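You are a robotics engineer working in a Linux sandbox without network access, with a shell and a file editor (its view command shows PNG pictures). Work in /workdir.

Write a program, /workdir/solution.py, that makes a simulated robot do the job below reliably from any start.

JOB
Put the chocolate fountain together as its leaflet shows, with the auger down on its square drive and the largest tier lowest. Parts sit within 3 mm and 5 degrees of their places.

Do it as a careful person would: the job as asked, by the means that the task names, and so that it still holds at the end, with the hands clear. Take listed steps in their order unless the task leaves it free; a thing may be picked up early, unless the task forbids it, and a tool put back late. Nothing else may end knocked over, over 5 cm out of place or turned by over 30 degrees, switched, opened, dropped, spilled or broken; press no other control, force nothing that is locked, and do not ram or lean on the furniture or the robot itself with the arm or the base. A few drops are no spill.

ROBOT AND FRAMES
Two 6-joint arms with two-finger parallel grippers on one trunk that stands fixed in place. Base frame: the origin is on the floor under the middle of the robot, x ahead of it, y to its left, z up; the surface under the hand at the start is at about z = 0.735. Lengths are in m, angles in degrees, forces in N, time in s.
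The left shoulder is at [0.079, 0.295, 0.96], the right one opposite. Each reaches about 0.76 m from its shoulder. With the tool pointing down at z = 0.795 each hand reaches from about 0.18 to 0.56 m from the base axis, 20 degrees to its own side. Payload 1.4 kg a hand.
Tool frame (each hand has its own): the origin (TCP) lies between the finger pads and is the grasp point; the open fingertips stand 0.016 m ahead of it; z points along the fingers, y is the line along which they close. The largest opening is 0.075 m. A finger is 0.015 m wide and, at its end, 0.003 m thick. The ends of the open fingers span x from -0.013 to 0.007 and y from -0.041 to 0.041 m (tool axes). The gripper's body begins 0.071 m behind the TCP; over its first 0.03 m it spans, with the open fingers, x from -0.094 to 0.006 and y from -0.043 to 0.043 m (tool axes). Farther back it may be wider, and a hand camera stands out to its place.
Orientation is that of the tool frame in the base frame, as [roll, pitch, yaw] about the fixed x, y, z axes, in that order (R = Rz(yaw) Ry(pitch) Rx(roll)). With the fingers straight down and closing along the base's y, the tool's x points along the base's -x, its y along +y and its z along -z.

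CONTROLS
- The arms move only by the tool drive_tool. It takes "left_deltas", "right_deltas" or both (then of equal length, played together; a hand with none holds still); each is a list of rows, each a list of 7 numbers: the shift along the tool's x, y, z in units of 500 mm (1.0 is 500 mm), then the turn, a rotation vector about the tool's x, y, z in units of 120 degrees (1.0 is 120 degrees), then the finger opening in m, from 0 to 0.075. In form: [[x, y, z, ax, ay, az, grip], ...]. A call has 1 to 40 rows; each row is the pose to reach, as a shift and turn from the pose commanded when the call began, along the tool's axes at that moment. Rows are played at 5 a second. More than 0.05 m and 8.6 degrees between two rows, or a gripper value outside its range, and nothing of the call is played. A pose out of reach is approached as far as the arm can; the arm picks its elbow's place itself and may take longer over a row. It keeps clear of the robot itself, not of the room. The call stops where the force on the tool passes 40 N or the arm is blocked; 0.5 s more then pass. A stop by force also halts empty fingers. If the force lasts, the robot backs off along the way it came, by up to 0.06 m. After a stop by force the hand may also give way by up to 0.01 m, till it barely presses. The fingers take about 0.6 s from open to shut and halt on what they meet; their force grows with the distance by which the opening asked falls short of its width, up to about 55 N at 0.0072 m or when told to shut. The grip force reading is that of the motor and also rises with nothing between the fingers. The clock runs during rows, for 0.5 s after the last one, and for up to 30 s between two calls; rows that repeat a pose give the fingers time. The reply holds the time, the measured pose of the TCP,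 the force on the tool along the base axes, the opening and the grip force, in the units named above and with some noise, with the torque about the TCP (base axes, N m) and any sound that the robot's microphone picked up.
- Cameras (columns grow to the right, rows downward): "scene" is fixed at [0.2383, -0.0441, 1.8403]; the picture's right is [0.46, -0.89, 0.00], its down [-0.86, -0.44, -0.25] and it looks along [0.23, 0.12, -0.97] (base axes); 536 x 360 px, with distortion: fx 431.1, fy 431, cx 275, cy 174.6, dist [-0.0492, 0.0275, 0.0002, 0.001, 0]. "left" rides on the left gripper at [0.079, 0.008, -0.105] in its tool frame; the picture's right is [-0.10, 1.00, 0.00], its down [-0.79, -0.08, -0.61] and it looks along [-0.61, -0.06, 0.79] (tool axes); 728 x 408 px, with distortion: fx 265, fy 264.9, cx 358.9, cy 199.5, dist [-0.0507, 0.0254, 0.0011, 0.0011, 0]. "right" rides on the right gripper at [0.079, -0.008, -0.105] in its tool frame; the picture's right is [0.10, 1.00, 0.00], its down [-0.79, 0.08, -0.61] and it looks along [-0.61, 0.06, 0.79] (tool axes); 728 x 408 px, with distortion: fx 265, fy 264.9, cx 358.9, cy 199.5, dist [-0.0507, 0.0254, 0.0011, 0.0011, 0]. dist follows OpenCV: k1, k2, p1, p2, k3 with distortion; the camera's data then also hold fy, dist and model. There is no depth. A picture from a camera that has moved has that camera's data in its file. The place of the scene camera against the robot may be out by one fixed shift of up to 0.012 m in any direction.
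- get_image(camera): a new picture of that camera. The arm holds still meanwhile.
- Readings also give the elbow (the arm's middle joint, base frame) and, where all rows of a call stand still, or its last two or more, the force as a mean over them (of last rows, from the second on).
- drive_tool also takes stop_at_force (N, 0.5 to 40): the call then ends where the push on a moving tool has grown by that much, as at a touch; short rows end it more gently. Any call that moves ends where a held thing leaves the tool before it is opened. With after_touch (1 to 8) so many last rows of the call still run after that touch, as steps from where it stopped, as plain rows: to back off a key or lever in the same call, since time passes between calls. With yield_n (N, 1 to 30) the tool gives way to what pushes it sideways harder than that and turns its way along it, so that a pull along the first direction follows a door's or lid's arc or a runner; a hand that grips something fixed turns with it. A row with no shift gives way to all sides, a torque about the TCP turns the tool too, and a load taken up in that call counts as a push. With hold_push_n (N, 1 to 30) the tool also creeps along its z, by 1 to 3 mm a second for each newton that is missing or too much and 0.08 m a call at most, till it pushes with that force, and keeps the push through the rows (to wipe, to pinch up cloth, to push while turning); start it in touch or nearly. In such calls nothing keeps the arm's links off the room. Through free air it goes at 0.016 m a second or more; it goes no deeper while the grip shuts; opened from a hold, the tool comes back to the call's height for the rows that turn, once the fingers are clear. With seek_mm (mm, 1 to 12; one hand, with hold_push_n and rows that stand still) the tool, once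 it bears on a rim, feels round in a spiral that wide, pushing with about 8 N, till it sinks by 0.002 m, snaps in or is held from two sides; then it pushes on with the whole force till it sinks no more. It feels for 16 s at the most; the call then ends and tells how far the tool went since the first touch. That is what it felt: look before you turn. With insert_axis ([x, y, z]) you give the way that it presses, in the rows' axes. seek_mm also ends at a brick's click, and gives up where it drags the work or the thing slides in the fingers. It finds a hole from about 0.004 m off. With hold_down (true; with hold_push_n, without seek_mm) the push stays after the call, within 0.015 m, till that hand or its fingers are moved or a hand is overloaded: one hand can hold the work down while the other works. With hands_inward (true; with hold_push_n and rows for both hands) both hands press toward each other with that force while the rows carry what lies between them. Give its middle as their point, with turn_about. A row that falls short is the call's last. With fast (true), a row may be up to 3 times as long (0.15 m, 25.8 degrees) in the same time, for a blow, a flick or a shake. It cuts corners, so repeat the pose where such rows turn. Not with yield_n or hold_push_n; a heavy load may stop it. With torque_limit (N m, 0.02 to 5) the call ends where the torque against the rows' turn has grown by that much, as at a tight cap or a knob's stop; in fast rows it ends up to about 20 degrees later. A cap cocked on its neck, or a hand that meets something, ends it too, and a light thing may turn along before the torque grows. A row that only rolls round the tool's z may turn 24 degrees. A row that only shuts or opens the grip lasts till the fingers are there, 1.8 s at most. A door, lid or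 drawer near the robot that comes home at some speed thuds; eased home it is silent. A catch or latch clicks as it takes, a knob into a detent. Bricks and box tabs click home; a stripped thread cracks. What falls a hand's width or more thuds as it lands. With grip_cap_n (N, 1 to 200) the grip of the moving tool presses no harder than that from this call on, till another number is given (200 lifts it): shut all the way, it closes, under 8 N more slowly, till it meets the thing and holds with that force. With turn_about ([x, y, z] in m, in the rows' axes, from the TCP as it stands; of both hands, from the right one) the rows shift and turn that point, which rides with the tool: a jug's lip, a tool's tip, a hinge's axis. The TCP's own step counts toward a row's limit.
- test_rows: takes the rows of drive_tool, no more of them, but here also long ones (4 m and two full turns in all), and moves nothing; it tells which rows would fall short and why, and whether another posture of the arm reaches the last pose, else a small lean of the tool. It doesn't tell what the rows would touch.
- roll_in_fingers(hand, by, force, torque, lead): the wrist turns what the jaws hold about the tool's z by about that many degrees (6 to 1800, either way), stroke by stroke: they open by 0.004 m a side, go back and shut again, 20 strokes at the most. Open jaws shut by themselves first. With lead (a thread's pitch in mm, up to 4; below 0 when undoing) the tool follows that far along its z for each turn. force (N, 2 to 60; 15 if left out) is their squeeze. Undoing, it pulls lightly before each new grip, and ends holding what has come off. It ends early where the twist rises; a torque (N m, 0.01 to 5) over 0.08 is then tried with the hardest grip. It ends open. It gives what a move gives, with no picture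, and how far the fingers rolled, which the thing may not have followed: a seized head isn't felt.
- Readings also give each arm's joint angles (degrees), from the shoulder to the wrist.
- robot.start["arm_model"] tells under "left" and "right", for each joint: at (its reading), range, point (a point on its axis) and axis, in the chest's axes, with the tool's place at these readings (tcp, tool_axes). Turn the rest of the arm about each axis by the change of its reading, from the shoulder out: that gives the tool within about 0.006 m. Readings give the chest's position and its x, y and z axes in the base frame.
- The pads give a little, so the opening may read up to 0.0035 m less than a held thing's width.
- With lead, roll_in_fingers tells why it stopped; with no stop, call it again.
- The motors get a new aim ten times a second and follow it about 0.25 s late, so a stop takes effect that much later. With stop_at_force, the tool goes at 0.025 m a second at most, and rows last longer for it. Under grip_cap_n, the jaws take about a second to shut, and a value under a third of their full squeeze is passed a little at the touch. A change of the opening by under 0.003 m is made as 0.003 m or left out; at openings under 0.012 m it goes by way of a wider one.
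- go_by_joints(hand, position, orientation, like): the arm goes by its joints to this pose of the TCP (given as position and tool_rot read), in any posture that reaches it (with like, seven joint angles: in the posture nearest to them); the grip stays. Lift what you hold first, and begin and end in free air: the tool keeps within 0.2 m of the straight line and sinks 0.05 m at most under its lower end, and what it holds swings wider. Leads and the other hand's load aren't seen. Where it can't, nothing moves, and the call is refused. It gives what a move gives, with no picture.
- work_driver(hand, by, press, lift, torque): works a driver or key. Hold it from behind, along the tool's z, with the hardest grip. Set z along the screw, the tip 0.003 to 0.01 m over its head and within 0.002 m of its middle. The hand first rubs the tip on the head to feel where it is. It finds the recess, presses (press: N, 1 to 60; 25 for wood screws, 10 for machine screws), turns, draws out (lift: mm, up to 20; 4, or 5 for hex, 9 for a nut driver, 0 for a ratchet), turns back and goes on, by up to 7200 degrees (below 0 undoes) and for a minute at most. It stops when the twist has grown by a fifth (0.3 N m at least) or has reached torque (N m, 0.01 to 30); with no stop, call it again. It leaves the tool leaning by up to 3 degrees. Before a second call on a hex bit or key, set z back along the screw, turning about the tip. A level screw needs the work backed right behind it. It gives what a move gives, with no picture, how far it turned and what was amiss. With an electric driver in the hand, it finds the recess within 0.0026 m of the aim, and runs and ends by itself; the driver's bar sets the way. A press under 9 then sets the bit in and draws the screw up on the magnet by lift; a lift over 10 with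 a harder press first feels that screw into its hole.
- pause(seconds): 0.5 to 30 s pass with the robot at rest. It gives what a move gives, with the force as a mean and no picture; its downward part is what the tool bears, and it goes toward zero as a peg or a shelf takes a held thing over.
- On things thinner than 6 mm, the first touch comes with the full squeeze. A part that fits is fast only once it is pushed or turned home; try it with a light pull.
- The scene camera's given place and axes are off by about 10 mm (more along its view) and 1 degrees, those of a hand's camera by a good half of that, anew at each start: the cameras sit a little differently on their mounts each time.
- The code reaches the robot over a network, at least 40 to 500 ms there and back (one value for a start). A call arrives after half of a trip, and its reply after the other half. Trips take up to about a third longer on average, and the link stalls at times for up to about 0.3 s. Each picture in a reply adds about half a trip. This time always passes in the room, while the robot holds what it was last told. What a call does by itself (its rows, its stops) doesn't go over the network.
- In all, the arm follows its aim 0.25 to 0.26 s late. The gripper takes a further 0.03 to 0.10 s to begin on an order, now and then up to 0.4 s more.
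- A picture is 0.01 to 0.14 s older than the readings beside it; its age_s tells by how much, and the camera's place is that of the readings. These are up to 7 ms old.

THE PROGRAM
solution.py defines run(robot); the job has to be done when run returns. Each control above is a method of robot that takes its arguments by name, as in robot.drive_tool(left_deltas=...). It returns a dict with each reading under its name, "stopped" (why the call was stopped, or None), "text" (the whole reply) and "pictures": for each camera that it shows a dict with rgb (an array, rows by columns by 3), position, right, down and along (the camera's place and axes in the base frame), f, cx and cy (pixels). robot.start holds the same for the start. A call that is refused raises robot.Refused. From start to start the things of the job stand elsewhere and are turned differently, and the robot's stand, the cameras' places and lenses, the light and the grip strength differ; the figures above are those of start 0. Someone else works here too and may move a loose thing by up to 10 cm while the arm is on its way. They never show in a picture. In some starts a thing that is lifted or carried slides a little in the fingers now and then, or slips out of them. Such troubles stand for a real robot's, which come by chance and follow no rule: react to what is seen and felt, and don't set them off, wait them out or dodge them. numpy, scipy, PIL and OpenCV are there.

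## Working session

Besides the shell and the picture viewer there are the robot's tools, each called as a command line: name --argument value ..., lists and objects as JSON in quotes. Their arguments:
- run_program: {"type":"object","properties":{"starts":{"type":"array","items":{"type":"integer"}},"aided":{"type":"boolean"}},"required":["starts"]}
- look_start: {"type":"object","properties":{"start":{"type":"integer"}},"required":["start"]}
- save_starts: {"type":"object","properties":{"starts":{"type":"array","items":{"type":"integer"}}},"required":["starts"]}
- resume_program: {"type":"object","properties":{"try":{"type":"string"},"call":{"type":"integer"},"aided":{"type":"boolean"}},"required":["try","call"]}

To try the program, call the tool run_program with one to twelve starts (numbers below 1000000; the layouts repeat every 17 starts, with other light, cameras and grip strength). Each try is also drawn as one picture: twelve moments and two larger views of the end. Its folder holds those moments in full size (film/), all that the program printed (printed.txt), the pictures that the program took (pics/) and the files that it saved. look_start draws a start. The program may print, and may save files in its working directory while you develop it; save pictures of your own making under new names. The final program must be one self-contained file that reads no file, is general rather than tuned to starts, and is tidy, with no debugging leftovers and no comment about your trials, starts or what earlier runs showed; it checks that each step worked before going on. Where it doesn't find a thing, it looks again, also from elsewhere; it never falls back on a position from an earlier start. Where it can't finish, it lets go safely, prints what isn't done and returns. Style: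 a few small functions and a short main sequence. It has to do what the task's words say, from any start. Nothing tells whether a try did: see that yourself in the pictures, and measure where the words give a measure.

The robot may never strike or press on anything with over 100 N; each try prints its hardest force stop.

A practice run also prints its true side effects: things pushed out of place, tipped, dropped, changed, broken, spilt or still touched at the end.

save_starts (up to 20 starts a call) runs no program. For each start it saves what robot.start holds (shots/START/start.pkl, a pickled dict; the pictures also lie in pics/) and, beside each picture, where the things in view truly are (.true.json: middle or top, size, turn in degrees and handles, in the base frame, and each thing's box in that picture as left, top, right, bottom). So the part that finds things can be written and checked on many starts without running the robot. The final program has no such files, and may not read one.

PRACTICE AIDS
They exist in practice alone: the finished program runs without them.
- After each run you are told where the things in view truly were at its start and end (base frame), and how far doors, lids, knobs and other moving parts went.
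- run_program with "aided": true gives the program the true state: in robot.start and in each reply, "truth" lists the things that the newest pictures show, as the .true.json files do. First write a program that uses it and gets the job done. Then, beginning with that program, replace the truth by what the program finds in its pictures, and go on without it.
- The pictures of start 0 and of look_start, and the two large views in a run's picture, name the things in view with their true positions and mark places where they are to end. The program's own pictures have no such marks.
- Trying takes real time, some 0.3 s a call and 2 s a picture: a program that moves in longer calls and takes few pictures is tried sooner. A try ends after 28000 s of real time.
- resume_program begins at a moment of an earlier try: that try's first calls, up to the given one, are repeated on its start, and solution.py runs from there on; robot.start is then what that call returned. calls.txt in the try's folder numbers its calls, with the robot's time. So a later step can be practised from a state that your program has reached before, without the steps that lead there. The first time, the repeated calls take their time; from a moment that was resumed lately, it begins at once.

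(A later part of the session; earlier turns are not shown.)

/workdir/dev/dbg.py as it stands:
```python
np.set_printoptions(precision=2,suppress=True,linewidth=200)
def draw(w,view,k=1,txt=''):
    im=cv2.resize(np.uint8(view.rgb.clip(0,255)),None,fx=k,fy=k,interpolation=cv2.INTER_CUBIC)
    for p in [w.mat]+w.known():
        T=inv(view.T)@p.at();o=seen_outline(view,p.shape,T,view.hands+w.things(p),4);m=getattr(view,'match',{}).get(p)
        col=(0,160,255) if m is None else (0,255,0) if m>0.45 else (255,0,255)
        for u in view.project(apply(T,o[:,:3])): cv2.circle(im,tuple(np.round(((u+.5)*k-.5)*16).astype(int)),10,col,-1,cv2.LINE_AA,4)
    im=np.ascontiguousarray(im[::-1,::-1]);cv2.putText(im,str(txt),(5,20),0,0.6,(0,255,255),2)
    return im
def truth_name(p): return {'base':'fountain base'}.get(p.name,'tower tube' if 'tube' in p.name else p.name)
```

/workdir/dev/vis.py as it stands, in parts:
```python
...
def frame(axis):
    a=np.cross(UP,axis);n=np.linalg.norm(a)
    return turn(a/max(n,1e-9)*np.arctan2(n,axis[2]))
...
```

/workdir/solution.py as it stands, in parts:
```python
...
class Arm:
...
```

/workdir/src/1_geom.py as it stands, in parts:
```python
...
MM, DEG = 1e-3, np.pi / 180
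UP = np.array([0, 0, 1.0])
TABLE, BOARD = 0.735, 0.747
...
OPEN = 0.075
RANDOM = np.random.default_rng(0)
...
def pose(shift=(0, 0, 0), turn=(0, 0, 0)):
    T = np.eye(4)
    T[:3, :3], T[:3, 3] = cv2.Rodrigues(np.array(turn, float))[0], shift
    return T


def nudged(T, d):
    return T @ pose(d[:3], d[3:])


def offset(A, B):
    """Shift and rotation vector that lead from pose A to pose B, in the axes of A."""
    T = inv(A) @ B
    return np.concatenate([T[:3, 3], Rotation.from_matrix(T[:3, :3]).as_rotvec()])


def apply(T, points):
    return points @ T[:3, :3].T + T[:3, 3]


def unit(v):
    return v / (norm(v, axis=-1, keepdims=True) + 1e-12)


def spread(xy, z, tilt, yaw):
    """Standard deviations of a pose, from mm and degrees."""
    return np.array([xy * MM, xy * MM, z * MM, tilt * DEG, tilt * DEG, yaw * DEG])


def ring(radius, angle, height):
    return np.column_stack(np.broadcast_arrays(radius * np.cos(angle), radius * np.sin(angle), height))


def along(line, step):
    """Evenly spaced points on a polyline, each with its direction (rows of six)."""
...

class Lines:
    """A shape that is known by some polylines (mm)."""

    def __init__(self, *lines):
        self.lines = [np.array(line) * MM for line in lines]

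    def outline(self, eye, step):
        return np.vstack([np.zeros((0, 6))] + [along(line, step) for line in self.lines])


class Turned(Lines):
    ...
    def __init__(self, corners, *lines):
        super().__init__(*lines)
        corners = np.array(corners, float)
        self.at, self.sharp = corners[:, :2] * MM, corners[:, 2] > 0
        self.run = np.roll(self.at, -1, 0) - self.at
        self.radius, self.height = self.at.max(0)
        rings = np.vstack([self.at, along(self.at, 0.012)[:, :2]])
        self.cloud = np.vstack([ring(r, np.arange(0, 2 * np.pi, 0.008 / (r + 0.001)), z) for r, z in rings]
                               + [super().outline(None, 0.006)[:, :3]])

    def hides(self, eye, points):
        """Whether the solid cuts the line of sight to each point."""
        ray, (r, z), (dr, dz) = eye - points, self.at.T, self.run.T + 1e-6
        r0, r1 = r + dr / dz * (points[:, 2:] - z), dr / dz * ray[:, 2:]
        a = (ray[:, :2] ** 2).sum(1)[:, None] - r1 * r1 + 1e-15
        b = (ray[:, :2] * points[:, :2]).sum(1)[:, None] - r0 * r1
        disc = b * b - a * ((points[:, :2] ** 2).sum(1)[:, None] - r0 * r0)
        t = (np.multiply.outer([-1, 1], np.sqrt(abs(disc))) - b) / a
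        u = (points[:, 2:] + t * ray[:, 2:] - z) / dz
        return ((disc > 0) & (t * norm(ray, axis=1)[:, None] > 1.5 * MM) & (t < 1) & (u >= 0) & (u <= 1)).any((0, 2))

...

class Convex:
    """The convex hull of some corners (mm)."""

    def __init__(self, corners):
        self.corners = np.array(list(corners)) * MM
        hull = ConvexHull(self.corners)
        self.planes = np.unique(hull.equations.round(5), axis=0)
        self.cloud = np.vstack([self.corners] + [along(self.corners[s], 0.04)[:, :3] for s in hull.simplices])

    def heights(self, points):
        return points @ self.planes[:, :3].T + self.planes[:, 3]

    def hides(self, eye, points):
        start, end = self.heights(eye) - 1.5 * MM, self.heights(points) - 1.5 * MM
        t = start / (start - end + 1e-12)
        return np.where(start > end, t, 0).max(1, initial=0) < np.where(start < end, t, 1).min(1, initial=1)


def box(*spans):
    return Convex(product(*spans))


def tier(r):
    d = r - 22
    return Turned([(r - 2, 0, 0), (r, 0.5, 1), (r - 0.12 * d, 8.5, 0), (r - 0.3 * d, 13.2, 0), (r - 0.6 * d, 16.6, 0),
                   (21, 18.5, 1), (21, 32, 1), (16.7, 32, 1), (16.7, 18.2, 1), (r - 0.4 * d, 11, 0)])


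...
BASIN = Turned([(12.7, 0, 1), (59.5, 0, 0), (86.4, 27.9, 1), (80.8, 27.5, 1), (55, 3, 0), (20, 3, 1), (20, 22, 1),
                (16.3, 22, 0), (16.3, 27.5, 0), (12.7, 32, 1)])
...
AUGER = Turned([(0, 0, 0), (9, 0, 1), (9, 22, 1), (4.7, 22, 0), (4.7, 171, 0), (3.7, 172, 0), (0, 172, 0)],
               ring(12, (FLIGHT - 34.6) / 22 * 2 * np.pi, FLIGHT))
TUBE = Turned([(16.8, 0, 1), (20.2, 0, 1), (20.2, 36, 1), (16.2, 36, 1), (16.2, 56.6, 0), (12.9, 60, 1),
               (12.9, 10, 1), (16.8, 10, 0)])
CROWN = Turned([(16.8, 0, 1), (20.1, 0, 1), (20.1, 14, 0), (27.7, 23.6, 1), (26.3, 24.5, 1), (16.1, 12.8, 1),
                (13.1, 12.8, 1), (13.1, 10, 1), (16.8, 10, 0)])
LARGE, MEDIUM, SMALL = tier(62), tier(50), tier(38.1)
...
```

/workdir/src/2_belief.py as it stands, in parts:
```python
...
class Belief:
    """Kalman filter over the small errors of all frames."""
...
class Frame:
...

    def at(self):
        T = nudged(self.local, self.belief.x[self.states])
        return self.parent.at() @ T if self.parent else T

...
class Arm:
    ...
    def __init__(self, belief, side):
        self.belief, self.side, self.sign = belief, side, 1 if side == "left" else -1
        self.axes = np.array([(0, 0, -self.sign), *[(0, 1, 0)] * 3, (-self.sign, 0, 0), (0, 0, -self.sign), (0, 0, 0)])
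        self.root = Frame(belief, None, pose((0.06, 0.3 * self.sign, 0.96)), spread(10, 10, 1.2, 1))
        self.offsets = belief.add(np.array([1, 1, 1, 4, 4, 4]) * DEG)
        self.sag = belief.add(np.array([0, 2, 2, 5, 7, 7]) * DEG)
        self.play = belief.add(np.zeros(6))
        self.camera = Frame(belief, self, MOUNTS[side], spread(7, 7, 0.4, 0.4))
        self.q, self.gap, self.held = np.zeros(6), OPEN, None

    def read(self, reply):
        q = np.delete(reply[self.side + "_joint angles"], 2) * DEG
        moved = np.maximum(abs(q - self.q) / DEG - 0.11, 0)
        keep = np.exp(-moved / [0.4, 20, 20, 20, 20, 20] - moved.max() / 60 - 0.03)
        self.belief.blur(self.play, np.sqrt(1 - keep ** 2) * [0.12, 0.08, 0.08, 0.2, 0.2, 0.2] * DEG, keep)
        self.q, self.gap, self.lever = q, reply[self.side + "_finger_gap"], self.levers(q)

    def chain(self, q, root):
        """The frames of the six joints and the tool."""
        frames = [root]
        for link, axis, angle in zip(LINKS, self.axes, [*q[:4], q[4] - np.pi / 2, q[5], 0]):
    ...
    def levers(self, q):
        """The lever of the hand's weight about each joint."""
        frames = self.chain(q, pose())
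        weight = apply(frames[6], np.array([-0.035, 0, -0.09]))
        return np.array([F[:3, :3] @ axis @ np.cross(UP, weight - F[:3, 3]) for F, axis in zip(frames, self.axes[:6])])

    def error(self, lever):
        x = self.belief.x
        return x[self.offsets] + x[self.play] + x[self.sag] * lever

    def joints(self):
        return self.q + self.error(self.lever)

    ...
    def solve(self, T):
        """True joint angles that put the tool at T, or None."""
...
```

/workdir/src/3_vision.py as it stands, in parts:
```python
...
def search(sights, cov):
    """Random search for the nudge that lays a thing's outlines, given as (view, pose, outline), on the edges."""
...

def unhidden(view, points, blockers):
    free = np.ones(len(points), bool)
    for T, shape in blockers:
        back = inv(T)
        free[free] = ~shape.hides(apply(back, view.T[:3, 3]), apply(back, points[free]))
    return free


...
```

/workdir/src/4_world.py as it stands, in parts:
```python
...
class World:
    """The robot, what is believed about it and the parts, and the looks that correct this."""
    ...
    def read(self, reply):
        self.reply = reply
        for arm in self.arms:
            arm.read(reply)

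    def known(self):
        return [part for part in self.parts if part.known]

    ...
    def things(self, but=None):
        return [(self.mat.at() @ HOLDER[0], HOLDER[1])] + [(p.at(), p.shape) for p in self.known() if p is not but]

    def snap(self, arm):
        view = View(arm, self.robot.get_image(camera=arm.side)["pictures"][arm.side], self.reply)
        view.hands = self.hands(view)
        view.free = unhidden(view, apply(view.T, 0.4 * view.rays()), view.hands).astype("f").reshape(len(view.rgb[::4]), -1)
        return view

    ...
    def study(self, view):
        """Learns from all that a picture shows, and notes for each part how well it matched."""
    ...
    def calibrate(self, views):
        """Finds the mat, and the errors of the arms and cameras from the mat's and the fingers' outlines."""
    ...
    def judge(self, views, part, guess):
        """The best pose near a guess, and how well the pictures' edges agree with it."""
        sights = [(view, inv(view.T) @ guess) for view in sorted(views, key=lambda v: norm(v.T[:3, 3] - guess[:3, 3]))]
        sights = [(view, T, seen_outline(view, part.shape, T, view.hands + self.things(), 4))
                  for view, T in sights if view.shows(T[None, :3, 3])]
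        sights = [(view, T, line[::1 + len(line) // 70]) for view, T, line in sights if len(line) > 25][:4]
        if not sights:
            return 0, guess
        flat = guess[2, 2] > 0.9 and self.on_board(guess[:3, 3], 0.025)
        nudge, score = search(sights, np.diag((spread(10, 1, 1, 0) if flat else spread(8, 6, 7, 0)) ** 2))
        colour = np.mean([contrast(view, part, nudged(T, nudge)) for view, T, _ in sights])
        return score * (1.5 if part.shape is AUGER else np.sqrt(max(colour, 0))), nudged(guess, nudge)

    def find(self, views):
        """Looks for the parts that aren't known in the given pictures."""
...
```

```bash
cd /workdir; cat > src/5_motion.py <<'E'
# ---------------------------------------------------------------- moving

TRUNK = box((-200, 165), (-465, 465), (0, 880))
FURNITURE = [box((-900, 900), (-1500, 1500), (-200, -12)), box((-167, 167), (-382, 382), (-200, 0))]
LEAFLET = Convex((x, y, z) for x, z in ((183, -12), (340, 255), (520, 255), (520, -12)) for y in (-320, 320))
SHAKE = np.outer([0.5, -0.5, 0.4, -0.4, 0.3, -0.3, 0.2, -0.2, 0], [0.4, 0.4, 0.4, 1, 1, 1]) * DEG


class Trouble(Exception):
    """A step didn't work out."""


class Obstacles:
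    """What an arm has to keep clear of; a part that it handles is left out."""

    def __init__(self, world, arm, but=None, other_at=None):
        mat, other = world.mat.at(), world.other(arm)
        self.arm, self.solids = arm, [(inv(mat), solid) for solid in [LEAFLET, *FURNITURE]]
        self.solids.append((arm.root.local @ inv(arm.root.at()), TRUNK))
        clouds = [apply(T, shape.cloud) for T, shape in world.things(but)]
        for q in [other.joints()] if other_at is None else other_at:
            clouds += [apply(T, body.cloud) for T, body in other.bodies(q, OPEN)]
        self.cloud = np.vstack(clouds)

    def clearance(self, q, gap, load=None):
        """The least distance of the arm, and of a load given as (pose in the hand, shape), from all this."""
        bodies = self.arm.bodies(q, gap)
        if load:
            bodies.append((self.arm.tool(q) @ load[0], load[1].hull))
        own = np.vstack([apply(T, body.corners) for T, body in bodies])
        return min([body.distance(inv(T), self.cloud) for T, body in bodies]
                   + [solid.distance(back, own) for back, solid in self.solids])


def in_steps(arm, corners, shift, turn):
    """Joint angles on straight lines between the corners, at most a shift and a turn of the tool apart."""
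    path = []
    for a, b in zip(corners, corners[1:]):
        probes = [arm.tool(q) for q in np.linspace(a, b, 7)]
        moves = 6 * np.array([offset(*pair) for pair in zip(probes, probes[1:])])
        count = max(norm(moves[:, :3], axis=1).max() / shift, norm(moves[:, 3:], axis=1).max() / turn)
        path += list(np.linspace(a, b, int(count) + 2)[1:])
    return path


def drive(world, arm, corners, pace=0.035, **options):
    """Leads an arm through true joint angles. Gives whether it got through without a stop."""
    aims = [q - arm.error(arm.levers(q)) + arm.lead for q in corners] or [arm.aim]
    aims = in_steps(arm, [arm.aim, *aims], pace, min(7.5, 220 * pace) * DEG) + aims[-1:]
    for first in range(0, len(aims), 40):
        start, *poses = [arm.chain(q, arm.root.local)[6] for q in [arm.aim, *aims[first:first + 40]]]
        rows = [[*offset(start, T) / np.repeat([0.5, 120 * DEG], 3), arm.grip] for T in poses]
        world.read(world.robot.drive_tool(**{arm.side + "_deltas": np.array(rows).tolist()}, **options))
        arm.aim = aims[first:first + 40][-1]
        if world.reply["stopped"] or abs(arm.aim - arm.q).max() > 10 * DEG:
            arm.aim, arm.lead = arm.q, np.zeros(6)
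            return False
    return True


def reach(arm, T):
    q = arm.solve(T)
    if q is None:
        raise Trouble("a pose is out of reach")
    return q


def slide(world, arm, T, pace=0.012, shake=0.0):
    """Moves the tool along a straight line; a fading shake at the end frees the joints from friction."""
    start = arm.at()
    way = offset(start, T)
    line = [reach(arm, nudged(start, share * way)) for share in np.linspace(0, 1, int(norm(way[:3]) / 0.025) + 2)[1:]]
    if not drive(world, arm, line + (list(line[-1] + shake * SHAKE) if shake else []), pace):
        raise Trouble("the hand met something")
    return line[-1] - arm.joints()


def settle(world, arm, T, within, point=np.zeros(3), tries=5):
    """Brings a point of the tool to its place at pose T, learning how far the command has to lead."""
    for _ in range(tries):
        miss = slide(world, arm, T, shake=1.0)
        arm.lead = np.clip(arm.lead + 0.5 * miss, -1.2 * DEG, 1.2 * DEG)
        if norm(apply(T, point) - apply(arm.at(), point)) < within:
            break


def travel(world, arm, T):
    """Takes the tool to a pose by a way that is clear of everything."""
    ends, obstacles = [arm.joints(), reach(arm, T)], Obstacles(world, arm, arm.held)
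    load = arm.held and (inv(arm.at()) @ arm.held.at(), arm.held.shape)
    gap = arm.gap if arm.held else max(arm.gap, arm.grip)
    rooms = [obstacles.clearance(q, gap, load) - 2 * MM for q in ends]

    def clear(q):
        need = min(0.03, *(room + 0.03 * norm(q - end) for room, end in zip(rooms, ends)))
        return obstacles.clearance(q, gap, load) > need

    for attempt in range(600):
        scale = min(1, attempt / 60)
        shifts = [scale * (RANDOM.normal(size=3) * 0.07 * scale + UP * RANDOM.uniform(0, 0.3)) for _ in ends]
        turns = RANDOM.normal(size=(2, 3)) * 0.3 * scale ** 2
        vias = [arm.solve(pose(shift) @ arm.tool(q) @ pose(turn=turn)) for shift, turn, q in zip(shifts, turns, ends)]
        corners = [q for q in vias if q is not None] + ends[1:]
        if all(map(clear, RANDOM.permutation(in_steps(arm, ends[:1] + corners, 0.02, 5 * DEG)))):
            if not drive(world, arm, corners, 0.028 if arm.held else 0.04):
                raise Trouble("the arm was stopped on its way")
            return
    raise Trouble("no clear way was found")


def set_grip(world, arm, gap):
    arm.grip = gap
    drive(world, arm, [])


def park(world, arm):
    T = hand_pose((0.24, 0.42 * arm.sign, 1.06), 0, 0)
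    if norm(offset(arm.at(), T)[:3]) > 0.03:
        travel(world, arm, T)


def hand_pose(point, heading, tilt):
    """The tool at a point, its fingers swung from straight down by tilt toward a heading."""
    return pose(point, UP * heading) @ pose(turn=(0, np.pi - tilt, 0))


def viewpoint(world, arm, points, apart=(), other_at=None, steep=0.6, but=None):
    """The best tool pose, and its merit, from which to see some points, unlike the given ways of looking."""
    target, obstacles, other = points.mean(0), Obstacles(world, arm, other_at=other_at), world.other(arm)
    blockers = world.things(but) + [b for q in other_at or [] for b in other.bodies(q, 0.04)]
    options = []
    for heading, tilt, far, aside in product(range(-180, 180, 15), range(-15, 61, 15), (0.2, 0.25, 0.31), (-0.5, 0, 0.5)):
        T = hand_pose(target, heading * DEG, tilt * DEG)
        way = unit(np.array([-0.36, aside, 1]))
        T = T @ pose(-far * way - arm.camera.local[:3, 3])
        way = T[:3, :3] @ way
        merit = (-3 * far - abs(way[2] + steep) - 0.2 * abs(aside)
                 - sum((unit(way[:2]) @ unit(a[:2])) ** 2 for a in apart))
        options.append((merit, T))
    for merit, T in sorted(options, key=lambda option: -option[0]):
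        q = arm.solve(T)
        if (q is not None and arm.room(q) > 5 * DEG and obstacles.clearance(q, OPEN) > 0.035
                and unhidden((T @ arm.camera.local)[:3, 3], points, blockers).mean() > 0.6):
            return merit, T
    return -np.inf, None


E
python3 - <<'E'
s=open('src/1_geom.py').read()
a=s.index('class Convex');b=s.index('def tier')
conv=s[a:b];s=s[:a]+s[b:]
conv=conv.replace('''    def hides''','''    def distance(self, T, points):
        """About the least distance to some points, which T takes into the hull's frame."""
        planes = self.planes @ T
        return (planes[:, :3] @ points.T + planes[:, 3:]).max(0).min()

    def hides''').replace('np.vstack([self.corners] + [along(self.corners[s], 0.04)[:, :3] for s in hull.simplices])','np.vstack([self.corners] + [along(self.corners[s], 0.04)[:, :3] for s in hull.simplices])')
s=s.replace('class Lines:',conv+'class Lines:')
s=s.replace('''    def hides(self, eye, points):
        """Whether''','''        self.hull = Convex(np.vstack([ring(max(self.radius, 0.012), np.arange(12) * np.pi / 6, z)
                                      for z in (0, self.height)]) / MM)

    def hides(self, eye, points):
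        """Whether''').replace('[:, :3]])\n\n        self.hull','[:, :3]])\n        self.hull')
open('src/1_geom.py','w').write(s)
s=open('src/2_belief.py').read()
s=s.replace('''    def at(self):
        return self.chain(self.joints(), self.root.at())[6]
''','''    def tool(self, q):
        return self.chain(q, self.root.at())[6]

    def at(self):
        return self.tool(self.joints())
''').replace('''np.zeros(6), OPEN, None
''','''np.zeros(6), OPEN, None
        self.aim, self.lead, self.grip = None, np.zeros(6), OPEN
''').replace('''self.levers(q)

    def chain''','''self.levers(q)
        if self.aim is None:
            self.aim = q

    def chain''')
open('src/2_belief.py','w').write(s)
s=open('src/3_vision.py').read()
s=s.replace('unhidden(view, apply','unhidden(view.T[:3, 3], apply').replace('def unhidden(view,','def unhidden(eye,').replace('apply(back, view.T[:3, 3])','apply(back, eye)')
open('src/3_vision.py','w').write(s)
s=open('src/4_world.py').read()
s=s.replace('unhidden(view, apply','unhidden(view.T[:3, 3], apply')
s=s.replace('''    def known(self):''','''    def other(self, arm):
        return self.arms[arm is self.arms[0]]

    def known(self):''')
s=s.replace('''        nudge, score = search(sights, np.diag((spread(10, 1, 1, 0) if flat else spread(8, 6, 7, 0)) ** 2))
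''','''        sd = spread(1, 0, 0.5, 0) if part.shape is AUGER else spread(10, 1, 1, 0) if flat else spread(8, 6, 7, 0)
        nudge, score = search(sights, np.diag(sd ** 2))
''')
open('src/4_world.py','w').write(s)
E
cat > src/6_job.py <<'E'
# ---------------------------------------------------------------- planning grips

# Where a part is pinched: height on its axis and width there.
GRIPS = {BASIN: (0.013, 0.040), AUGER: (0.161, 0.0094), TUBE: (0.046, 0.0324), CROWN: (0.021, 0.0554),
         LARGE: (0.0275, 0.042), MEDIUM: (0.0275, 0.042), SMALL: (0.0275, 0.042)}
PINCH = 0.011
HOVER = 0.06
HEADINGS = np.arange(0, 360, 10) * DEG
TILTS = np.r_[-60:45:5, 45:66:2.5] * DEG


def gripping(T, shape, heading, tilt):
    """The tool's pose when it pinches a part that is at pose T."""
    return T @ hand_pose(UP * GRIPS[shape][0], heading, tilt) @ pose(-UP * PINCH)


def opening(shape):
    return min(OPEN, GRIPS[shape][1] + 0.028)


def best_grips(world, arm, part, T, lifts, tilts=TILTS):
    """For each tilt, the cost and tool pose of the best pinch of a part at pose T that can also be lifted."""
    obstacles, best = Obstacles(world, arm, part, []), {}
    for tilt, heading in product(tilts, HEADINGS):
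        tool = gripping(T, part.shape, heading, tilt)
        if tool[2, 2] > -0.3 or arm.solve(tool) is None:
            continue
        qs = [arm.solve(pose(UP * lift) @ tool) for lift in (0, *lifts)]
        if any(q is None for q in qs):
            continue
        room = obstacles.clearance(qs[0], opening(part.shape))
        if room > 1.5 * MM:
            cost = 0.008 / min(room, 0.025) + 8 * DEG / min(map(arm.room, qs)) + 0.4 * (qs[0][4] - np.pi / 2) ** 2
            if cost < best.get(tilt, [np.inf])[0] and obstacles.clearance(qs[1], opening(part.shape)) > 4 * MM:
                best[tilt] = cost, tool
    return best


def seat(world, part):
    return world.base.at() @ pose(UP * part.level)


def entry(world, part):
    """How far above its seat a part is clear of the fountain."""
    top = max(p.level + p.shape.height for p in world.parts if p.placed)
    return max(top, 0.08) - part.level + 0.014


def plan(world, part):
    options = []
    for arm in world.arms:
        puts = best_grips(world, arm, part, seat(world, part), (0.04, entry(world, part) + 0.005), TILTS[TILTS > 0.2])
        picks = best_grips(world, arm, part, part.at(), (0.04, HOVER), list(puts))
        print(arm.side, part.name, {round(t / DEG): (round(puts[t][0], 1), round(picks[t][0], 1) if t in picks else None) for t in puts})
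        options += [(puts[t][0] + cost + 0.5 * (t - 0.75) ** 2, arm, pick, puts[t][1]) for t, (cost, pick) in picks.items()]
    if not options:
        raise Trouble("no grip was found")
    return min(options, key=lambda option: option[0])[1:]


# ---------------------------------------------------------------- the job

SURVEY = [(0.33, 0.42, 1.03, -75, 0), (0.40, 0.14, 1.0, -50, 20), (0.42, 0.30, 1.0, 0, 5),
          (0.36, 0.25, 1.02, 60, 0), (0.27, 0.22, 1.03, 0, 0)]


def survey(world):
    views = []
    for arm in world.arms:
        park(world, world.other(arm))
        for x, y, z, heading, tilt in SURVEY:
            travel(world, arm, hand_pose((x, y * arm.sign, z), heading * arm.sign * DEG, tilt * DEG))
            views.append(world.snap(arm))
    world.calibrate(views)
    for _ in range(2):
        world.find(views)
        for view in views:
            world.study(view)
    world.base.placed = True


def pick(world, arm, part, tool):
    grip = inv(part.at()) @ tool
    arm.grip = opening(part.shape)
    travel(world, arm, pose(UP * HOVER) @ tool)
    world.look(arm)
    settle(world, arm, pose(UP * 0.012) @ part.at() @ grip, 2 * MM)
    world.look(arm)
    settle(world, arm, part.at() @ grip, 1.2 * MM)
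    set_grip(world, arm, 0.0)
    arm.held = part
    part.put(arm, part.at(), spread(1.5, 1.5, 2, 1))
    world.look(arm)
    slide(world, arm, pose(UP * HOVER) @ arm.at())
    world.look(arm)


def holding(arm, tool, T):
    """The pose, near that of tool, at which the held part has the foot and the axis of T."""
    grip = inv(arm.at()) @ arm.held.at()
    there = tool @ grip
    there = pose(turn=np.cross(there[:3, 2], T[:3, 2])) @ there
    there[:3, 3] = T[:3, 3]
    return there @ inv(grip)


E
cat > dev/hooks.py <<'E'


# ---- debug hooks
import pickle,time,traceback,os
DBG=dict(n=0,log=[],calls=0,truth={},t0=time.time())
def note_truth(o):
    for t in o.get('truth') or []:
        if 'board' in t['name'] or 'leaflet' in t['name']: continue
        k=(t['name'],tuple(t['centre']),t['tilt'],t['yaw'] if t['name'] in('auger','fountain base') else 0)
        if k not in DBG['truth']: DBG['truth'][k]=1;print('      TRUTH',*k,t['foot_top_z'])
_snap=World.snap
def snap(self,arm):
    g=self.robot.get_image;got=[]
    class P:
        def get_image(_,camera): got.append(g(camera=camera));return got[0]
    r=self.robot;self.robot=P();v=_snap(self,arm);self.robot=r;DBG['calls']+=1
    v.n=DBG['n'];DBG['n']+=1;note_truth(got[0])
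    os.makedirs('v',exist_ok=True)
    pickle.dump(dict(side=arm.side,pic=got[0]['pictures'][arm.side],truth=got[0].get('truth'),read={k:x for k,x in self.reply.items() if k not in('pictures','truth','arm_model')},state=dump(self)),open('v%03d.pkl'%v.n,'wb'))
    return v
World.snap=snap
def frames_of(w): return [w.mat,*w.parts]
def dump(w):
    F=[None,*w.arms,*frames_of(w)]
    return dict(x=w.belief.x.copy(),P=w.belief.P.copy(),calls=DBG['calls'],parts=[(F.index(p.parent),p.local,p.known,p.placed) for p in frames_of(w)],arms=[(a.q,a.aim,a.lead,a.grip,F.index(a.held)) for a in w.arms])
def restore(w,d):
    F=[None,*w.arms,*frames_of(w)];w.belief.x=d['x'].copy();w.belief.P=d['P'].copy()
    for p,(i,l,k,pl) in zip(frames_of(w),d['parts']): p.parent,p.local,p.known,p.placed=F[i],l,k,pl
    for a,(q,aim,lead,g,h) in zip(w.arms,d['arms']): a.q,a.aim,a.lead,a.grip,a.held=q,aim,lead,g,F[h];a.lever=a.levers(q)
def rel(w,p):
    T=inv(w.base.at()@pose(UP*p.level))@p.at();R=w.base.at()[:3,:3]
    return '%s@%s t%s'%(p.name,(R@T[:3,3]/MM).round(1),((R@T[:3,2])[:2]/DEG).round(1))
_look=World.look
def look(self,arm,*a,**k):
    T0=arm.at();H=[(x,x.held,inv(x.at())@x.held.at()) for x in self.arms if x.held]
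    try:
        v=_look(self,arm,*a,**k)
    except Trouble as e:
        print('    look',DBG['n']-1,'raised',e);raise
    print('    look',v.n,arm.side[0],'c%d'%DBG['calls'],' '.join('%s:%d'%(p.name[:4],m*100) for p,m in v.match.items() if m is not None),'d',((arm.at()-T0)[:3,3]/MM).round(1),*['%s dh%s'%(rel(self,p),(offset(G,inv(x.at())@p.at())[:5]/[MM,MM,MM,DEG,DEG]).round(1)) for x,p,G in H])
    cv2.imwrite('o%03d.jpg'%v.n,draw(self,v,1.5,v.n)[:,:,::-1])
    return v
World.look=look
_drive=drive
def drive(world,arm,corners,*a,**k):
    r=_drive(world,arm,corners,*a,**k);o=world.reply;DBG['calls']+=1
    e=((arm.at()-arm.tool(corners[-1]))[:3,3]/MM).round(1) if len(corners) else ''
    print('  drive',arm.side[0],'t%.0f'%o['clock'],(arm.at()[:3,3]/MM).round(0),'err',e,'lag',((arm.aim-arm.q)/DEG).round(1),'F',np.round(o.get(arm.side+'_mean force',o[arm.side+'_wrist_force']),1),'g%.1f/%.0f'%(arm.gap/MM,o[arm.side+'_finger_force']),rel(world,arm.held) if arm.held and norm(arm.held.at()[:2,3]-world.base.at()[:2,3])<0.03 else '',o['stopped'] or '','' if r else 'FAIL',*[l for l in o['text'].split('\n') if 'sound' in l or 'short' in l or 'heard' in l])
    note_truth(o)
    return r
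E
cat > dev/x1.py <<'E'
def release(w,arm,part):
    T=part.at();arm.held=None;set_grip(w,arm,opening(part.shape));part.put(w.base,T,spread(1.5,3,2,1));part.placed=True
    w.look(arm);w.look(w.other(arm));print(rel(w,part))
    slide(w,arm,pose(UP*0.05)@arm.at())
def watch(w,arm,part,put):
    o=w.other(arm);qs=[arm.solve(pose(UP*h)@put) for h in (0,entry(w,part)/2,entry(w,part))]
    top=w.parts[w.parts.index(part)-1]
    m,T=viewpoint(w,o,apply(seat(w,part),ring(0.02,np.arange(8)*.785,0.04)),[put[:3,2]],qs+[arm.joints()],0.45,part)
    print('watch',m)
    travel(w,o,T)
def run(robot):
    w=World(robot)
    w.mat.put(None,pose((0.3,0,BOARD)),np.zeros(6))
    survey(w);print([p.name for p in w.parts if not p.known])
    for part,hs in((w.basin,(34,20,14,6,0,-2)),(w.auger,(26,20,15,10))):
        arm,tool,put=plan(w,part);park(w,w.other(arm));pick(w,arm,part,tool)
        watch(w,arm,part,put)
        travel(w,arm,holding(arm,put,pose(UP*entry(w,part))@seat(w,part)))
        for h in hs:
            w.look(arm);w.look(w.other(arm))
            T=holding(arm,put,pose(UP*h*MM)@seat(w,part));pt=(inv(arm.at())@part.at())[:3,3]
            if h>19 or h==14:settle(w,arm,T,0.8*MM,pt)
            else:slide(w,arm,T,0.003)
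        if part is w.basin: release(w,arm,part)
    w.look(arm);w.look(w.other(arm))
E
cat > build.sh <<'E'
#!/bin/bash
cd /workdir; cat src/[1-9]*.py > solution.py
if [ "$1" != final ]; then cat dev/dbg.py dev/hooks.py "$@" >> solution.py; fi
python3 -c "import ast;ast.parse(open('solution.py').read())"
E
chmod +x build.sh; ./build.sh dev/x1.py; python3 - <<'E'
import json,glob
for s in range(17):
    T=json.load(open(glob.glob(f'shots/{s}/pics/*scene.true.json')[0]))
    T=T if isinstance(T,list) else T.get('things',T)
    print(s,' '.join('%s(%.2f,%.2f)'%(t['name'].split()[-1][:4] if 'tier' not in t['name'] else t['name'][0].upper(),*t['centre'][:2])+('y%d'%t['yaw'] if t['name'] in('auger','fountain base') else '') for t in T if 'board' not in t['name'] and 'leaf' not in t['name']))
E
```

```text
0 base(0.53,0.08)y-91 tube(0.49,0.28) basi(0.57,0.43) tube(0.56,0.29) auge(0.56,0.20)y-91 M(0.36,0.03) L(0.56,-0.28) tube(0.42,0.20) crow(0.40,-0.20) S(0.37,-0.29)
1 base(0.43,0.01)y-89 tube(0.26,0.28) basi(0.43,0.38) tube(0.30,0.15) auge(0.46,0.13)y-89 M(0.31,-0.15) L(0.54,-0.31) tube(0.45,0.24) crow(0.44,-0.13) S(0.39,-0.29)
2 base(0.39,0.03)y-90 tube(0.22,0.17) basi(0.39,0.30) tube(0.19,0.05) auge(0.42,0.15)y-90 M(0.29,-0.16) L(0.40,-0.31) tube(0.34,0.15) crow(0.39,-0.16) S(0.26,-0.27)
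3 base(0.39,0.03)y-90 tube(0.43,0.21) basi(0.43,0.37) tube(0.26,0.47) auge(0.41,0.15)y-90 M(0.28,-0.14) L(0.43,-0.27) tube(0.35,0.14) crow(0.26,0.03) S(0.25,-0.29)
4 base(0.36,0.02)y176 tube(0.23,0.34) basi(0.37,0.35) tube(0.41,0.19) auge(0.41,0.13)y-90 M(0.27,-0.16) L(0.40,-0.27) tube(0.19,0.20) crow(0.39,-0.14) S(0.25,-0.35)
5 base(0.43,-0.12)y-90 tube(0.31,0.02) basi(0.45,0.18) tube(0.26,-0.09) auge(0.47,0.00)y-90 M(0.33,-0.29) L(0.53,-0.47) tube(0.24,0.05) crow(0.28,-0.18) S(0.31,-0.42)
6 base(0.41,0.01)y-170 tube(0.38,0.34) basi(0.54,0.25) tube(0.39,0.21) auge(0.56,0.10)y-90 M(0.41,-0.18) L(0.56,-0.36) tube(0.36,0.14) crow(0.54,-0.14) S(0.41,-0.33)
7 base(0.39,0.03)y-90 tube(0.26,0.03) basi(0.39,0.30) tube(0.23,0.10) auge(0.41,0.15)y-90 M(0.28,-0.14) L(0.40,-0.27) tube(0.23,0.38) crow(0.39,-0.12) S(0.26,-0.32)
8 base(0.54,0.03)y-90 tube(0.37,0.26) basi(0.53,0.35) tube(0.46,0.18) auge(0.56,0.15)y-90 M(0.39,-0.09) L(0.62,-0.30) tube(0.37,0.35) crow(0.52,-0.11) S(0.43,-0.30)
9 base(0.38,-0.09)y-90 tube(0.23,0.28) basi(0.42,0.28) tube(0.20,0.09) auge(0.41,0.04)y-90 M(0.27,-0.26) L(0.40,-0.36) tube(0.23,0.02) crow(0.44,-0.21) S(0.27,-0.40)
10 base(0.48,-0.03)y-89 tube(0.27,0.40) basi(0.43,0.29) tube(0.34,0.08) auge(0.51,0.10)y-89 M(0.38,-0.20) L(0.50,-0.36) tube(0.44,0.10) crow(0.30,-0.00) S(0.54,-0.17)
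11 base(0.43,0.03)y-90 tube(0.36,0.24) basi(0.41,0.41) tube(0.28,0.10) auge(0.47,0.15)y-90 M(0.48,-0.28) L(0.33,-0.33) tube(0.29,0.28) crow(0.41,-0.12) S(0.27,-0.03)
12 base(0.43,0.04)y-89 tube(0.27,0.38) basi(0.43,0.38) tube(0.26,0.13) auge(0.46,0.17)y-89 M(0.31,-0.14) L(0.46,-0.31) tube(0.42,-0.09) crow(0.30,0.01) S(0.29,-0.29)
13 base(0.43,-0.01)y-90 tube(0.24,0.02) basi(0.44,0.35) tube(0.41,0.14) auge(0.46,0.12)y-90 M(0.28,-0.22) L(0.46,-0.36) tube(0.27,0.11) crow(0.29,-0.07) S(0.25,-0.40)
14 base(0.38,0.01)y-90 tube(0.25,0.39) basi(0.44,0.34) tube(0.26,0.01) auge(0.41,0.14)y-90 M(0.23,-0.16) L(0.48,-0.28) tube(0.20,0.13) crow(0.42,-0.13) S(0.26,-0.36)
15 base(0.48,-0.03)y-90 tube(0.46,0.09) basi(0.55,0.30) tube(0.29,0.04) auge(0.52,0.10)y-90 M(0.33,-0.25) L(0.56,-0.34) tube(0.30,0.18) crow(0.49,-0.18) S(0.35,-0.08)
16 base(0.49,-0.13)y-178 tube(0.20,0.32) basi(0.53,0.22) tube(0.35,-0.19) auge(0.52,0.00)y-90 M(0.35,-0.32) L(0.52,-0.38) tube(0.47,0.02) crow(0.52,-0.27) S(0.36,-0.52)
```

```bash
cd /workdir; cat > dev/mock.py <<'E'
import sys,pickle,json,glob,time
class Mock:
    class Refused(Exception): pass
    def __init__(s,start):
        s.start=pickle.load(open(f'shots/{start}/start.pkl','rb'));s.o={k:v for k,v in s.start.items() if k!='pictures'}
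        B=Belief();s.A={k:Arm(B,k) for k in('left','right')};s.n=0;s.rows=0
        for a in s.A.values(): a.read(s.start);a.room=lambda q:min((q-LIMITS[:,0]).min(),(LIMITS[:,1]-q).min())+2*DEG
    def drive_tool(s,**k):
        for side,a in s.A.items():
            rows=k.get(side+'_deltas')
            if rows is None: continue
            assert len(rows)<=40;T0=P=a.tool(a.q);s.n+=1;s.rows+=len(rows)
            for r in rows:
                T=nudged(T0,np.array(r[:6])*np.repeat([.5,120*DEG],3));d=offset(P,T);P=T
                assert norm(d[:3])<0.05 and norm(d[3:])<8.6*DEG,d
                q=a.solve(T);assert q is not None;a.q=q
            R=np.vstack([np.zeros(7),rows]);assert norm(np.diff(R[:,3:6],axis=0),axis=1).max()*120<8.6,'rotvec step'
            s.o[side+'_joint angles']=list(np.insert(a.q/DEG,2,0));s.o[side+'_finger_gap']=rows[-1][6] or s.width(side)
        s.o['stopped']=None;s.o['text']='';return dict(s.o)
    def width(s,side): return 0.04
def truth_world(start,rng=None):
    r=Mock(start);w=World(r)
    T=json.load(open(glob.glob(f'shots/{start}/pics/*scene.true.json')[0]));T=T if isinstance(T,list) else T.get('things',T)
    b=[t for t in T if 'board' in t['name']][0];w.mat.put(None,pose((*b['centre'][:2],BOARD)),np.zeros(6));w.mat.known=True
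    for t in T:
        for p in w.parts:
            if truth_name(p)==t['name'] and not p.known:
                c=np.array(t['centre']);X=pose((*c[:2],BOARD))
                if t['tilt']>60: X=pose(c,UP*{3:60,10:100,16:90}[start]*DEG)@pose((-.03,0,0),(0,np.pi/2,0))
                elif t['tilt']>5: X=pose(c,(-np.sign(c[1])*t['tilt']*DEG,0,0))@pose((0,0,-.016))
                p.put(None,X,np.zeros(6));p.known=True;break
    w.base.placed=True
    return r,w
E
cat > tmp/m.py <<'E'
exec(open('solution.py').read());exec(open('dev/mock.py').read())
r,w=truth_world(11)
World.look=lambda s,a:None;World.snap=lambda s,a:None;World.calibrate=World.find=World.study=lambda s,a:None
_W=World;World=lambda r:w;w.mat.put=lambda *a:None
t=time.time();run(r);print(time.time()-t)
E
export OMP_NUM_THREADS=1 OPENBLAS_NUM_THREADS=1; python3 tmp/m.py 2>&1 | sed 's/np.float64//g' | cut -c1-420 | grep -v "drive" | tail -30
```

```text
Traceback (most recent call last):
  File "/workdir/tmp/m.py", line 5, in <module>
    t=time.time();run(r);print(time.time()-t)
                  ~~~^^^
  File "<string>", line 988, in run
  File "<string>", line 878, in survey
  File "<string>", line 780, in park
  File "<string>", line 750, in travel
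  File "<string>", line 725, in reach
Trouble: a pose is out of reach
```

```bash
cd /workdir; wc -l src/*; sed -i 's/T = hand_pose((0.24, 0.42 \* arm.sign, 1.06), 0, 0)/T = hand_pose((0.30, 0.44 * arm.sign, 1.06), 0, 20 * DEG)/' src/5_motion.py; sed -i 's/(0.33, 0.42, 1.03, -75, 0)/(0.33, 0.42, 1.0, -75, 0)/; s/(0.36, 0.25, 1.02, 60, 0), (0.27, 0.22, 1.03, 0, 0)/(0.33, 0.25, 1.0, 60, 0), (0.27, 0.22, 1.01, 0, 0)/; s/(0.42, 0.30, 1.0, 0, 5)/(0.42, 0.30, 1.0, 0, 8)/' src/6_job.py; ./build.sh dev/x1.py; export OMP_NUM_THREADS=1 OPENBLAS_NUM_THREADS=1; python3 tmp/m.py 2>&1 | sed 's/np.float64//g' | cut -c1-420 | grep -v "drive" | tail -30
```

```text
  172 src/1_geom.py
  165 src/2_belief.py
  178 src/3_vision.py
  146 src/4_world.py
  147 src/5_motion.py
  106 src/6_job.py
  914 total
[]
left basin {15: ((1.3), (0.9)), 20: ((1.3), (0.9)), 25: ((1.4), (0.9)), 30: ((1.3), (0.9)), 35: ((1.3), (1.0)), 40: ((1.4), (1.0)), 45: ((1.6), (1.1)), 48: ((1.5), (1.1)), 50: ((1.6), (1.1)), 52: ((1.6), (1.1)), 55: ((1.5), (1.2)), 58: ((1.6), (1.9)), 60: ((1.7), (2.1)), 63: ((1.7), (2.5)), 65: ((1.7), None)}
right basin {15: ((1.3), None), 20: ((1.4), None), 25: ((1.5), None), 30: ((1.4), None), 35: ((1.3), None), 40: ((1.4), None), 45: ((1.6), None), 48: ((1.6), None), 50: ((1.5), None), 52: ((1.4), None), 55: ((1.4), None), 58: ((1.4), None), 60: ((1.5), None), 63: ((1.7), None), 65: ((1.7), None)}
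watch -inf
Traceback (most recent call last):
  File "/workdir/tmp/m.py", line 5, in <module>
    t=time.time();run(r);print(time.time()-t)
                  ~~~^^^
  File "<string>", line 991, in run
  File "<string>", line 984, in watch
  File "<string>", line 750, in travel
  File "<string>", line 723, in reach
  File "<string>", line 311, in solve
ValueError: matmul: Input operand 1 does not have enough dimensions (has 0, gufunc core with signature (n?,k),(k,m?)->(n?,m?) requires 1)
```

```bash
cd /workdir; cat > tmp/m2.py <<'E'
exec(open('solution.py').read());exec(open('dev/mock.py').read())
r,w=truth_world(11)
o=w.arms[1];ob=Obstacles(w,o,None,[])
for h,t in((30,30),(45,45),(60,30)):
    T=hand_pose(seat(w,w.basin)[:3,3]+UP*.04,h*DEG,t*DEG)@pose(-.25*unit(np.array([-.36,0,1]))-o.camera.local[:3,3]);q=o.solve(T);print(T[:3,3],q)
    if q is not None: print(q/DEG,ob.clearance(q,OPEN))
arm,tool,put=plan(w,w.basin);print(put,arm.solve(put)/DEG)
E
export OMP_NUM_THREADS=1 OPENBLAS_NUM_THREADS=1; python3 tmp/m2.py 2>&1 | cut -c1-200
```

```text
[ 0.37 -0.    0.95] [0.79 0.31 1.64 0.69 1.7  0.23]
[45.32 17.68 93.69 39.52 97.59 13.35] 0.06633304971326914
[ 0.36 -0.04  0.93] [ 0.7   0.03  2.17  0.15  1.51 -0.06]
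[ 40.02   1.89 124.51   8.71  86.48  -3.53] 0.07851762259009432
[ 0.39 -0.03  0.95] [ 0.64  0.31  1.63  0.72  1.37 -0.36]
[ 36.48  17.98  93.13  41.    78.49 -20.65] 0.06611288642832969
left basin {15: (np.float64(1.3), np.float64(0.9)), 20: (np.float64(1.3), np.float64(0.9)), 25: (np.float64(1.4), np.float64(0.9)), 30: (np.float64(1.3), np.float64(0.9)), 35: (np.float64(1.3), np.flo
right basin {15: (np.float64(1.3), None), 20: (np.float64(1.4), None), 25: (np.float64(1.5), None), 30: (np.float64(1.4), None), 35: (np.float64(1.3), None), 40: (np.float64(1.4), None), 45: (np.float
[[-0.84  0.5   0.22  0.43]
 [ 0.48  0.87 -0.13  0.03]
 [-0.26  0.   -0.97  0.82]
 [ 0.    0.    0.    1.  ]] [36.3  44.52 78.75 41.82 91.63  6.08]
```

```bash
cd /workdir; sed -i 's/apply(seat(w,part),ring(0.02,np.arange(8)\*.785,0.04))/apply(seat(w,part),part.shape.cloud)/' dev/x1.py; sed -i 's/for q in other_at or \[\] for b/for q in (other_at or [])[:1] for b/; s/mean() > 0.6:/mean() > 0.5:/' src/5_motion.py; sed -i '/print(arm.side, part.name/d; s/0.5 \* (t - 0.75) \*\* 2/1.5 * (t - 0.75) ** 2/' src/6_job.py; ./build.sh dev/x1.py; export OMP_NUM_THREADS=1 OPENBLAS_NUM_THREADS=1; python3 tmp/m.py 2>&1 | cut -c1-60 | tail -42
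```

```text
  drive l t0 [ 420.  300. 1000.] err [-0.  0.  0.] lag [ 0. 
  drive l t0 [ 330.  250. 1000.] err [-0.  0.  0.] lag [ 0. 
  drive l t0 [ 270.  220. 1010.] err [-0.  0.  0.] lag [-0. 
  drive l t0 [ 300.  440. 1060.] err [-0.  0.  0.] lag [ 0. 
  drive r t0 [ 330. -420. 1000.] err [-0.  0. -0.] lag [-0. 
  drive r t0 [ 400. -140. 1000.] err [-0.  0. -0.] lag [-0. 
  drive r t0 [ 420. -300. 1000.] err [-0.  0. -0.] lag [-0. 
  drive r t0 [ 330. -250. 1000.] err [-0.  0.  0.] lag [-0. 
  drive r t0 [ 270. -220. 1010.] err [-0. -0.  0.] lag [-0. 
[]
  drive r t0 [ 300. -440. 1060.] err [-0.  0.  0.] lag [ 0. 
  drive l t0 [409. 414. 827.] err [-0. -0. -0.] lag [ 0.  0.
  drive l t0 [409. 414. 779.] err [-0. -0. -0.] lag [ 0.  0.
  drive l t0 [409. 414. 767.] err [-0. -0. -0.] lag [ 0.  0.
  drive l t0 [409. 414. 767.] err  lag [ 0.  0. -0.  0.  0. 
  drive l t0 [409. 414. 827.] err [-0. -0.  0.] lag [ 0.  0.
watch -1.0530496479532339
  drive r t0 [428. -91. 871.] err [-0. -0. -0.] lag [-0.  0.
  drive l t0 [429.  26. 863.] err [-0. -0.  0.] lag [-0.  0.
  drive l t0 [429.  26. 853.] err [-0. -0. -0.] lag [-0.  0.
  drive l t0 [429.  26. 839.] err [-0. -0. -0.] lag [-0.  0.
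  drive l t0 [429.  26. 833.] err [-0. -0. -0.] lag [-0.  0.
  drive l t0 [429.  26. 825.] err [-0.  0. -0.] lag [-0.  0.
  drive l t0 [429.  26. 819.] err [-0.  0. -0.] lag [-0.  0.
  drive l t0 [429.  26. 817.] err [-0.  0. -0.] lag [-0.  0.
  drive l t0 [429.  26. 817.] err  lag [-0.  0. -0.  0.  0. 
basin@[-0.  0. -2.] t[ 0. -0.]
  drive l t0 [429.  26. 867.] err [-0.  0.  0.] lag [-0.  0.
  drive r t0 [ 300. -440. 1060.] err [-0.  0.  0.] lag [ 0. 
  drive l t0 [458. 153. 976.] err [-0.  0.  0.] lag [-0.  0.
  drive l t0 [458. 153. 928.] err [-0.  0.  0.] lag [-0.  0.
  drive l t0 [458. 153. 916.] err [-0.  0.  0.] lag [-0.  0.
  drive l t0 [458. 153. 916.] err  lag [-0.  0. -0. -0.  0. 
  drive l t0 [458. 153. 976.] err [-0.  0.  0.] lag [-0.  0.
watch -0.9617990871643788
  drive r t0 [ 323.  -76. 1002.] err [-0.  0. -0.] lag [-0. 
  drive l t0 [ 429.   30. 1012.] err [-0. -0. -0.] lag [-0. 
  drive l t0 [ 429.   30. 1004.] err [-0. -0. -0.] lag [-0. 
  drive l t0 [429.  30. 998.] err [-0.  0. -0.] lag [-0.  0.
  drive l t0 [429.  30. 993.] err [-0.  0. -0.] lag [-0.  0.
  drive l t0 [429.  30. 988.] err [-0.  0. -0.] lag [-0.  0.
12.11735224723816
```

run_program --starts '[11]' --aided true

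```text
start 11: the program ran to its end; ended at 211 s after 103 calls; force stops 0; side effects: cf auger is still touched; picture: runs/009_start11/film.png
truly, at the start (base frame, m): fountain base middle [0.435, 0.025, 0.787], turned -90.0 degrees; tower tube middle [0.365, 0.244, 0.777], turned -118.0 degrees; basin middle [0.415, 0.415, 0.761], turned -5.0 degrees; tower tube middle [0.281, 0.098, 0.777], turned 112.0 degrees; auger middle [0.465, 0.15, 0.833], turned -90.0 degrees; medium tier middle [0.476, -0.279, 0.763], turned 103.0 degrees; large tier middle [0.328, -0.333, 0.763], turned 169.0 degrees; tower tube middle [0.289, 0.279, 0.777], turned 84.0 degrees; crown middle [0.411, -0.119, 0.759], turned 14.0 degrees; small tier middle [0.265, -0.033, 0.763], turned -164.0 degrees; fountain board middle [0.375, 0.025, 0.753], turned -90.0 degrees; fountain leaflet middle [0.673, 0.019, 0.868], turned -92.0 degrees
truly, at the end (base frame, m): fountain base middle [0.435, 0.025, 0.787], turned -90.0 degrees; tower tube middle [0.365, 0.244, 0.777], turned -118.0 degrees; basin middle [0.44, 0.019, 0.823], turned -34.0 degrees; tower tube middle [0.281, 0.098, 0.777], turned 112.0 degrees; auger middle [0.439, 0.021, 0.927], turned -100.0 degrees; medium tier middle [0.476, -0.279, 0.763], turned 103.0 degrees; large tier middle [0.328, -0.333, 0.763], turned 169.0 degrees; tower tube middle [0.289, 0.279, 0.777], turned 84.0 degrees; crown middle [0.411, -0.119, 0.759], turned 14.0 degrees; small tier middle [0.265, -0.033, 0.763], turned -164.0 degrees; fountain board middle [0.375, 0.025, 0.753], turned -90.0 degrees; fountain leaflet middle [0.673, 0.019, 0.868], turned -92.0 degrees
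8  0.2] auger@[ 3.6 -3.4 31.2] t[-0.7  0.6] dh[-0.  0.  0. -0. -0.]
    look 35 r c90 mat:95 basi:64 auge:67 lowe:93 uppe:93 d [ 0.1 -0.1  0. ] auger@[ 3.3 -3.1 31.1] t[-0.6  0.5] dh[-0.1  0.1 -0.   0.   0.1]
  drive l t194 [ 437.   28. 1009.] err [ 0.2 -1.4  9.8] lag [-0.1  1.8  1.   0.7 -0.   0.1] F [-0.8  0.3  3.6] g9.0/53 auger@[ 3.2 -3.4 30. ] t[-1.   0.7]  
      TRUTH basin (0.44, 0.02, 0.823) 10 0 [0.79, 0.856]
      TRUTH auger (0.437, 0.022, 0.927) 1 -100.0 [0.841, 1.014]
  drive l t197 [ 438.   28. 1009.] err [ 1.2 -1.2  9.9] lag [-0.1  2.   1.2  1.  -0.   0.1] F [-1.6  0.9  5.2] g9.0/54 auger@[ 4.6 -3.7 30.1] t[-1.1  0.9]  
      TRUTH auger (0.438, 0.022, 0.927) 1 -100.0 [0.841, 1.014]
  drive l t200 [ 438.   29. 1008.] err [ 1.6 -0.8  9.6] lag [-0.   2.1  1.2  1.4  0.   0.1] F [-1.6  1.   5.4] g9.0/53 auger@[ 5.4 -3.8 29.8] t[-1.2  1. ]  
      TRUTH basin (0.44, 0.019, 0.823) 10 0 [0.789, 0.857]
  drive l t202 [ 438.   28. 1009.] err [ 1.4 -1.6 10.2] lag [-0.1  2.2  1.1  1.9  0.   0. ] F [-0.2  0.   5.5] g9.0/53 auger@[ 5.6 -4.9 30.5] t[-1.4  1.1]  
  drive l t205 [ 439.   28. 1009.] err [ 2.5 -1.6 10.4] lag [0.  2.  1.5 1.9 0.2 0.1] F [-2.   0.6  5.4] g9.0/53 auger@[ 6.7 -4.9 30.7] t[-1.4  1.1]  
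      TRUTH auger (0.438, 0.021, 0.927) 0 -100.0 [0.841, 1.013]
    look 36 l c96 mat:93 auge:54 medi:64 d [-0.  -0.5  0.4] auger@[ 6.7 -5.8 31.1] t[-1.4  1.3] dh[-0. -0.  0. -0.  0.]
    look 37 r c97 mat:95 basi:51 auge:48 lowe:91 uppe:92 d [ 0.1 -0.1 -0.1] auger@[ 6.5 -5.7 31. ] t[-1.3  1.3] dh[-0.  0.  0.  0.  0.]
  drive l t208 [ 440.   28. 1009.] err [ 2.7 -1.8 15. ] lag [0.  2.4 1.8 1.8 0.2 0.1] F [-1.6 -0.3  8.8] g9.0/53 auger@[ 8.2 -6.2 30.4] t[-1.8  1.5]  
      TRUTH auger (0.439, 0.021, 0.927) 0 -100.0 [0.841, 1.013]
    look 38 l c99 mat:93 auge:52 medi:55 d [ 0.  -0.4  0.3] auger@[ 8.3 -6.9 30.8] t[-1.8  1.6] dh[-0.  0. -0. -0. -0.]
    look 39 r c100 mat:96 basi:50 auge:47 lowe:92 uppe:94 d [ 0.  -0.  -0.1] auger@[ 8.1 -6.7 30.7] t[-1.8  1.6] dh[-0.  0.  0.  0.  0.]
  drive l t210 [ 440.   27. 1009.] err [ 2.8 -2.6 19.8] lag [-0.1  2.9  2.   1.8  0.1 -0. ] F [-0.8  0.3  8.6] g9.0/53 auger@[ 9.9 -8.1 30.4] t[-2.3  1.9]  
      TRUTH auger (0.439, 0.021, 0.927) 1 -100.0 [0.841, 1.013]
    look 40 l c102 mat:94 auge:51 medi:64 d [ 0.3 -0.1  0.4] auger@[10.4 -8.4 30.9] t[-2.4  1.9] dh[-0. -0.  0. -0.  0.]
    look 41 r c103 mat:95 basi:50 auge:40 lowe:88 uppe:94 d [ 0. -0. -0.] auger@[10.4 -8.3 30.8] t[-2.4  1.9] dh[-0.  0. -0.  0.  0.]
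```

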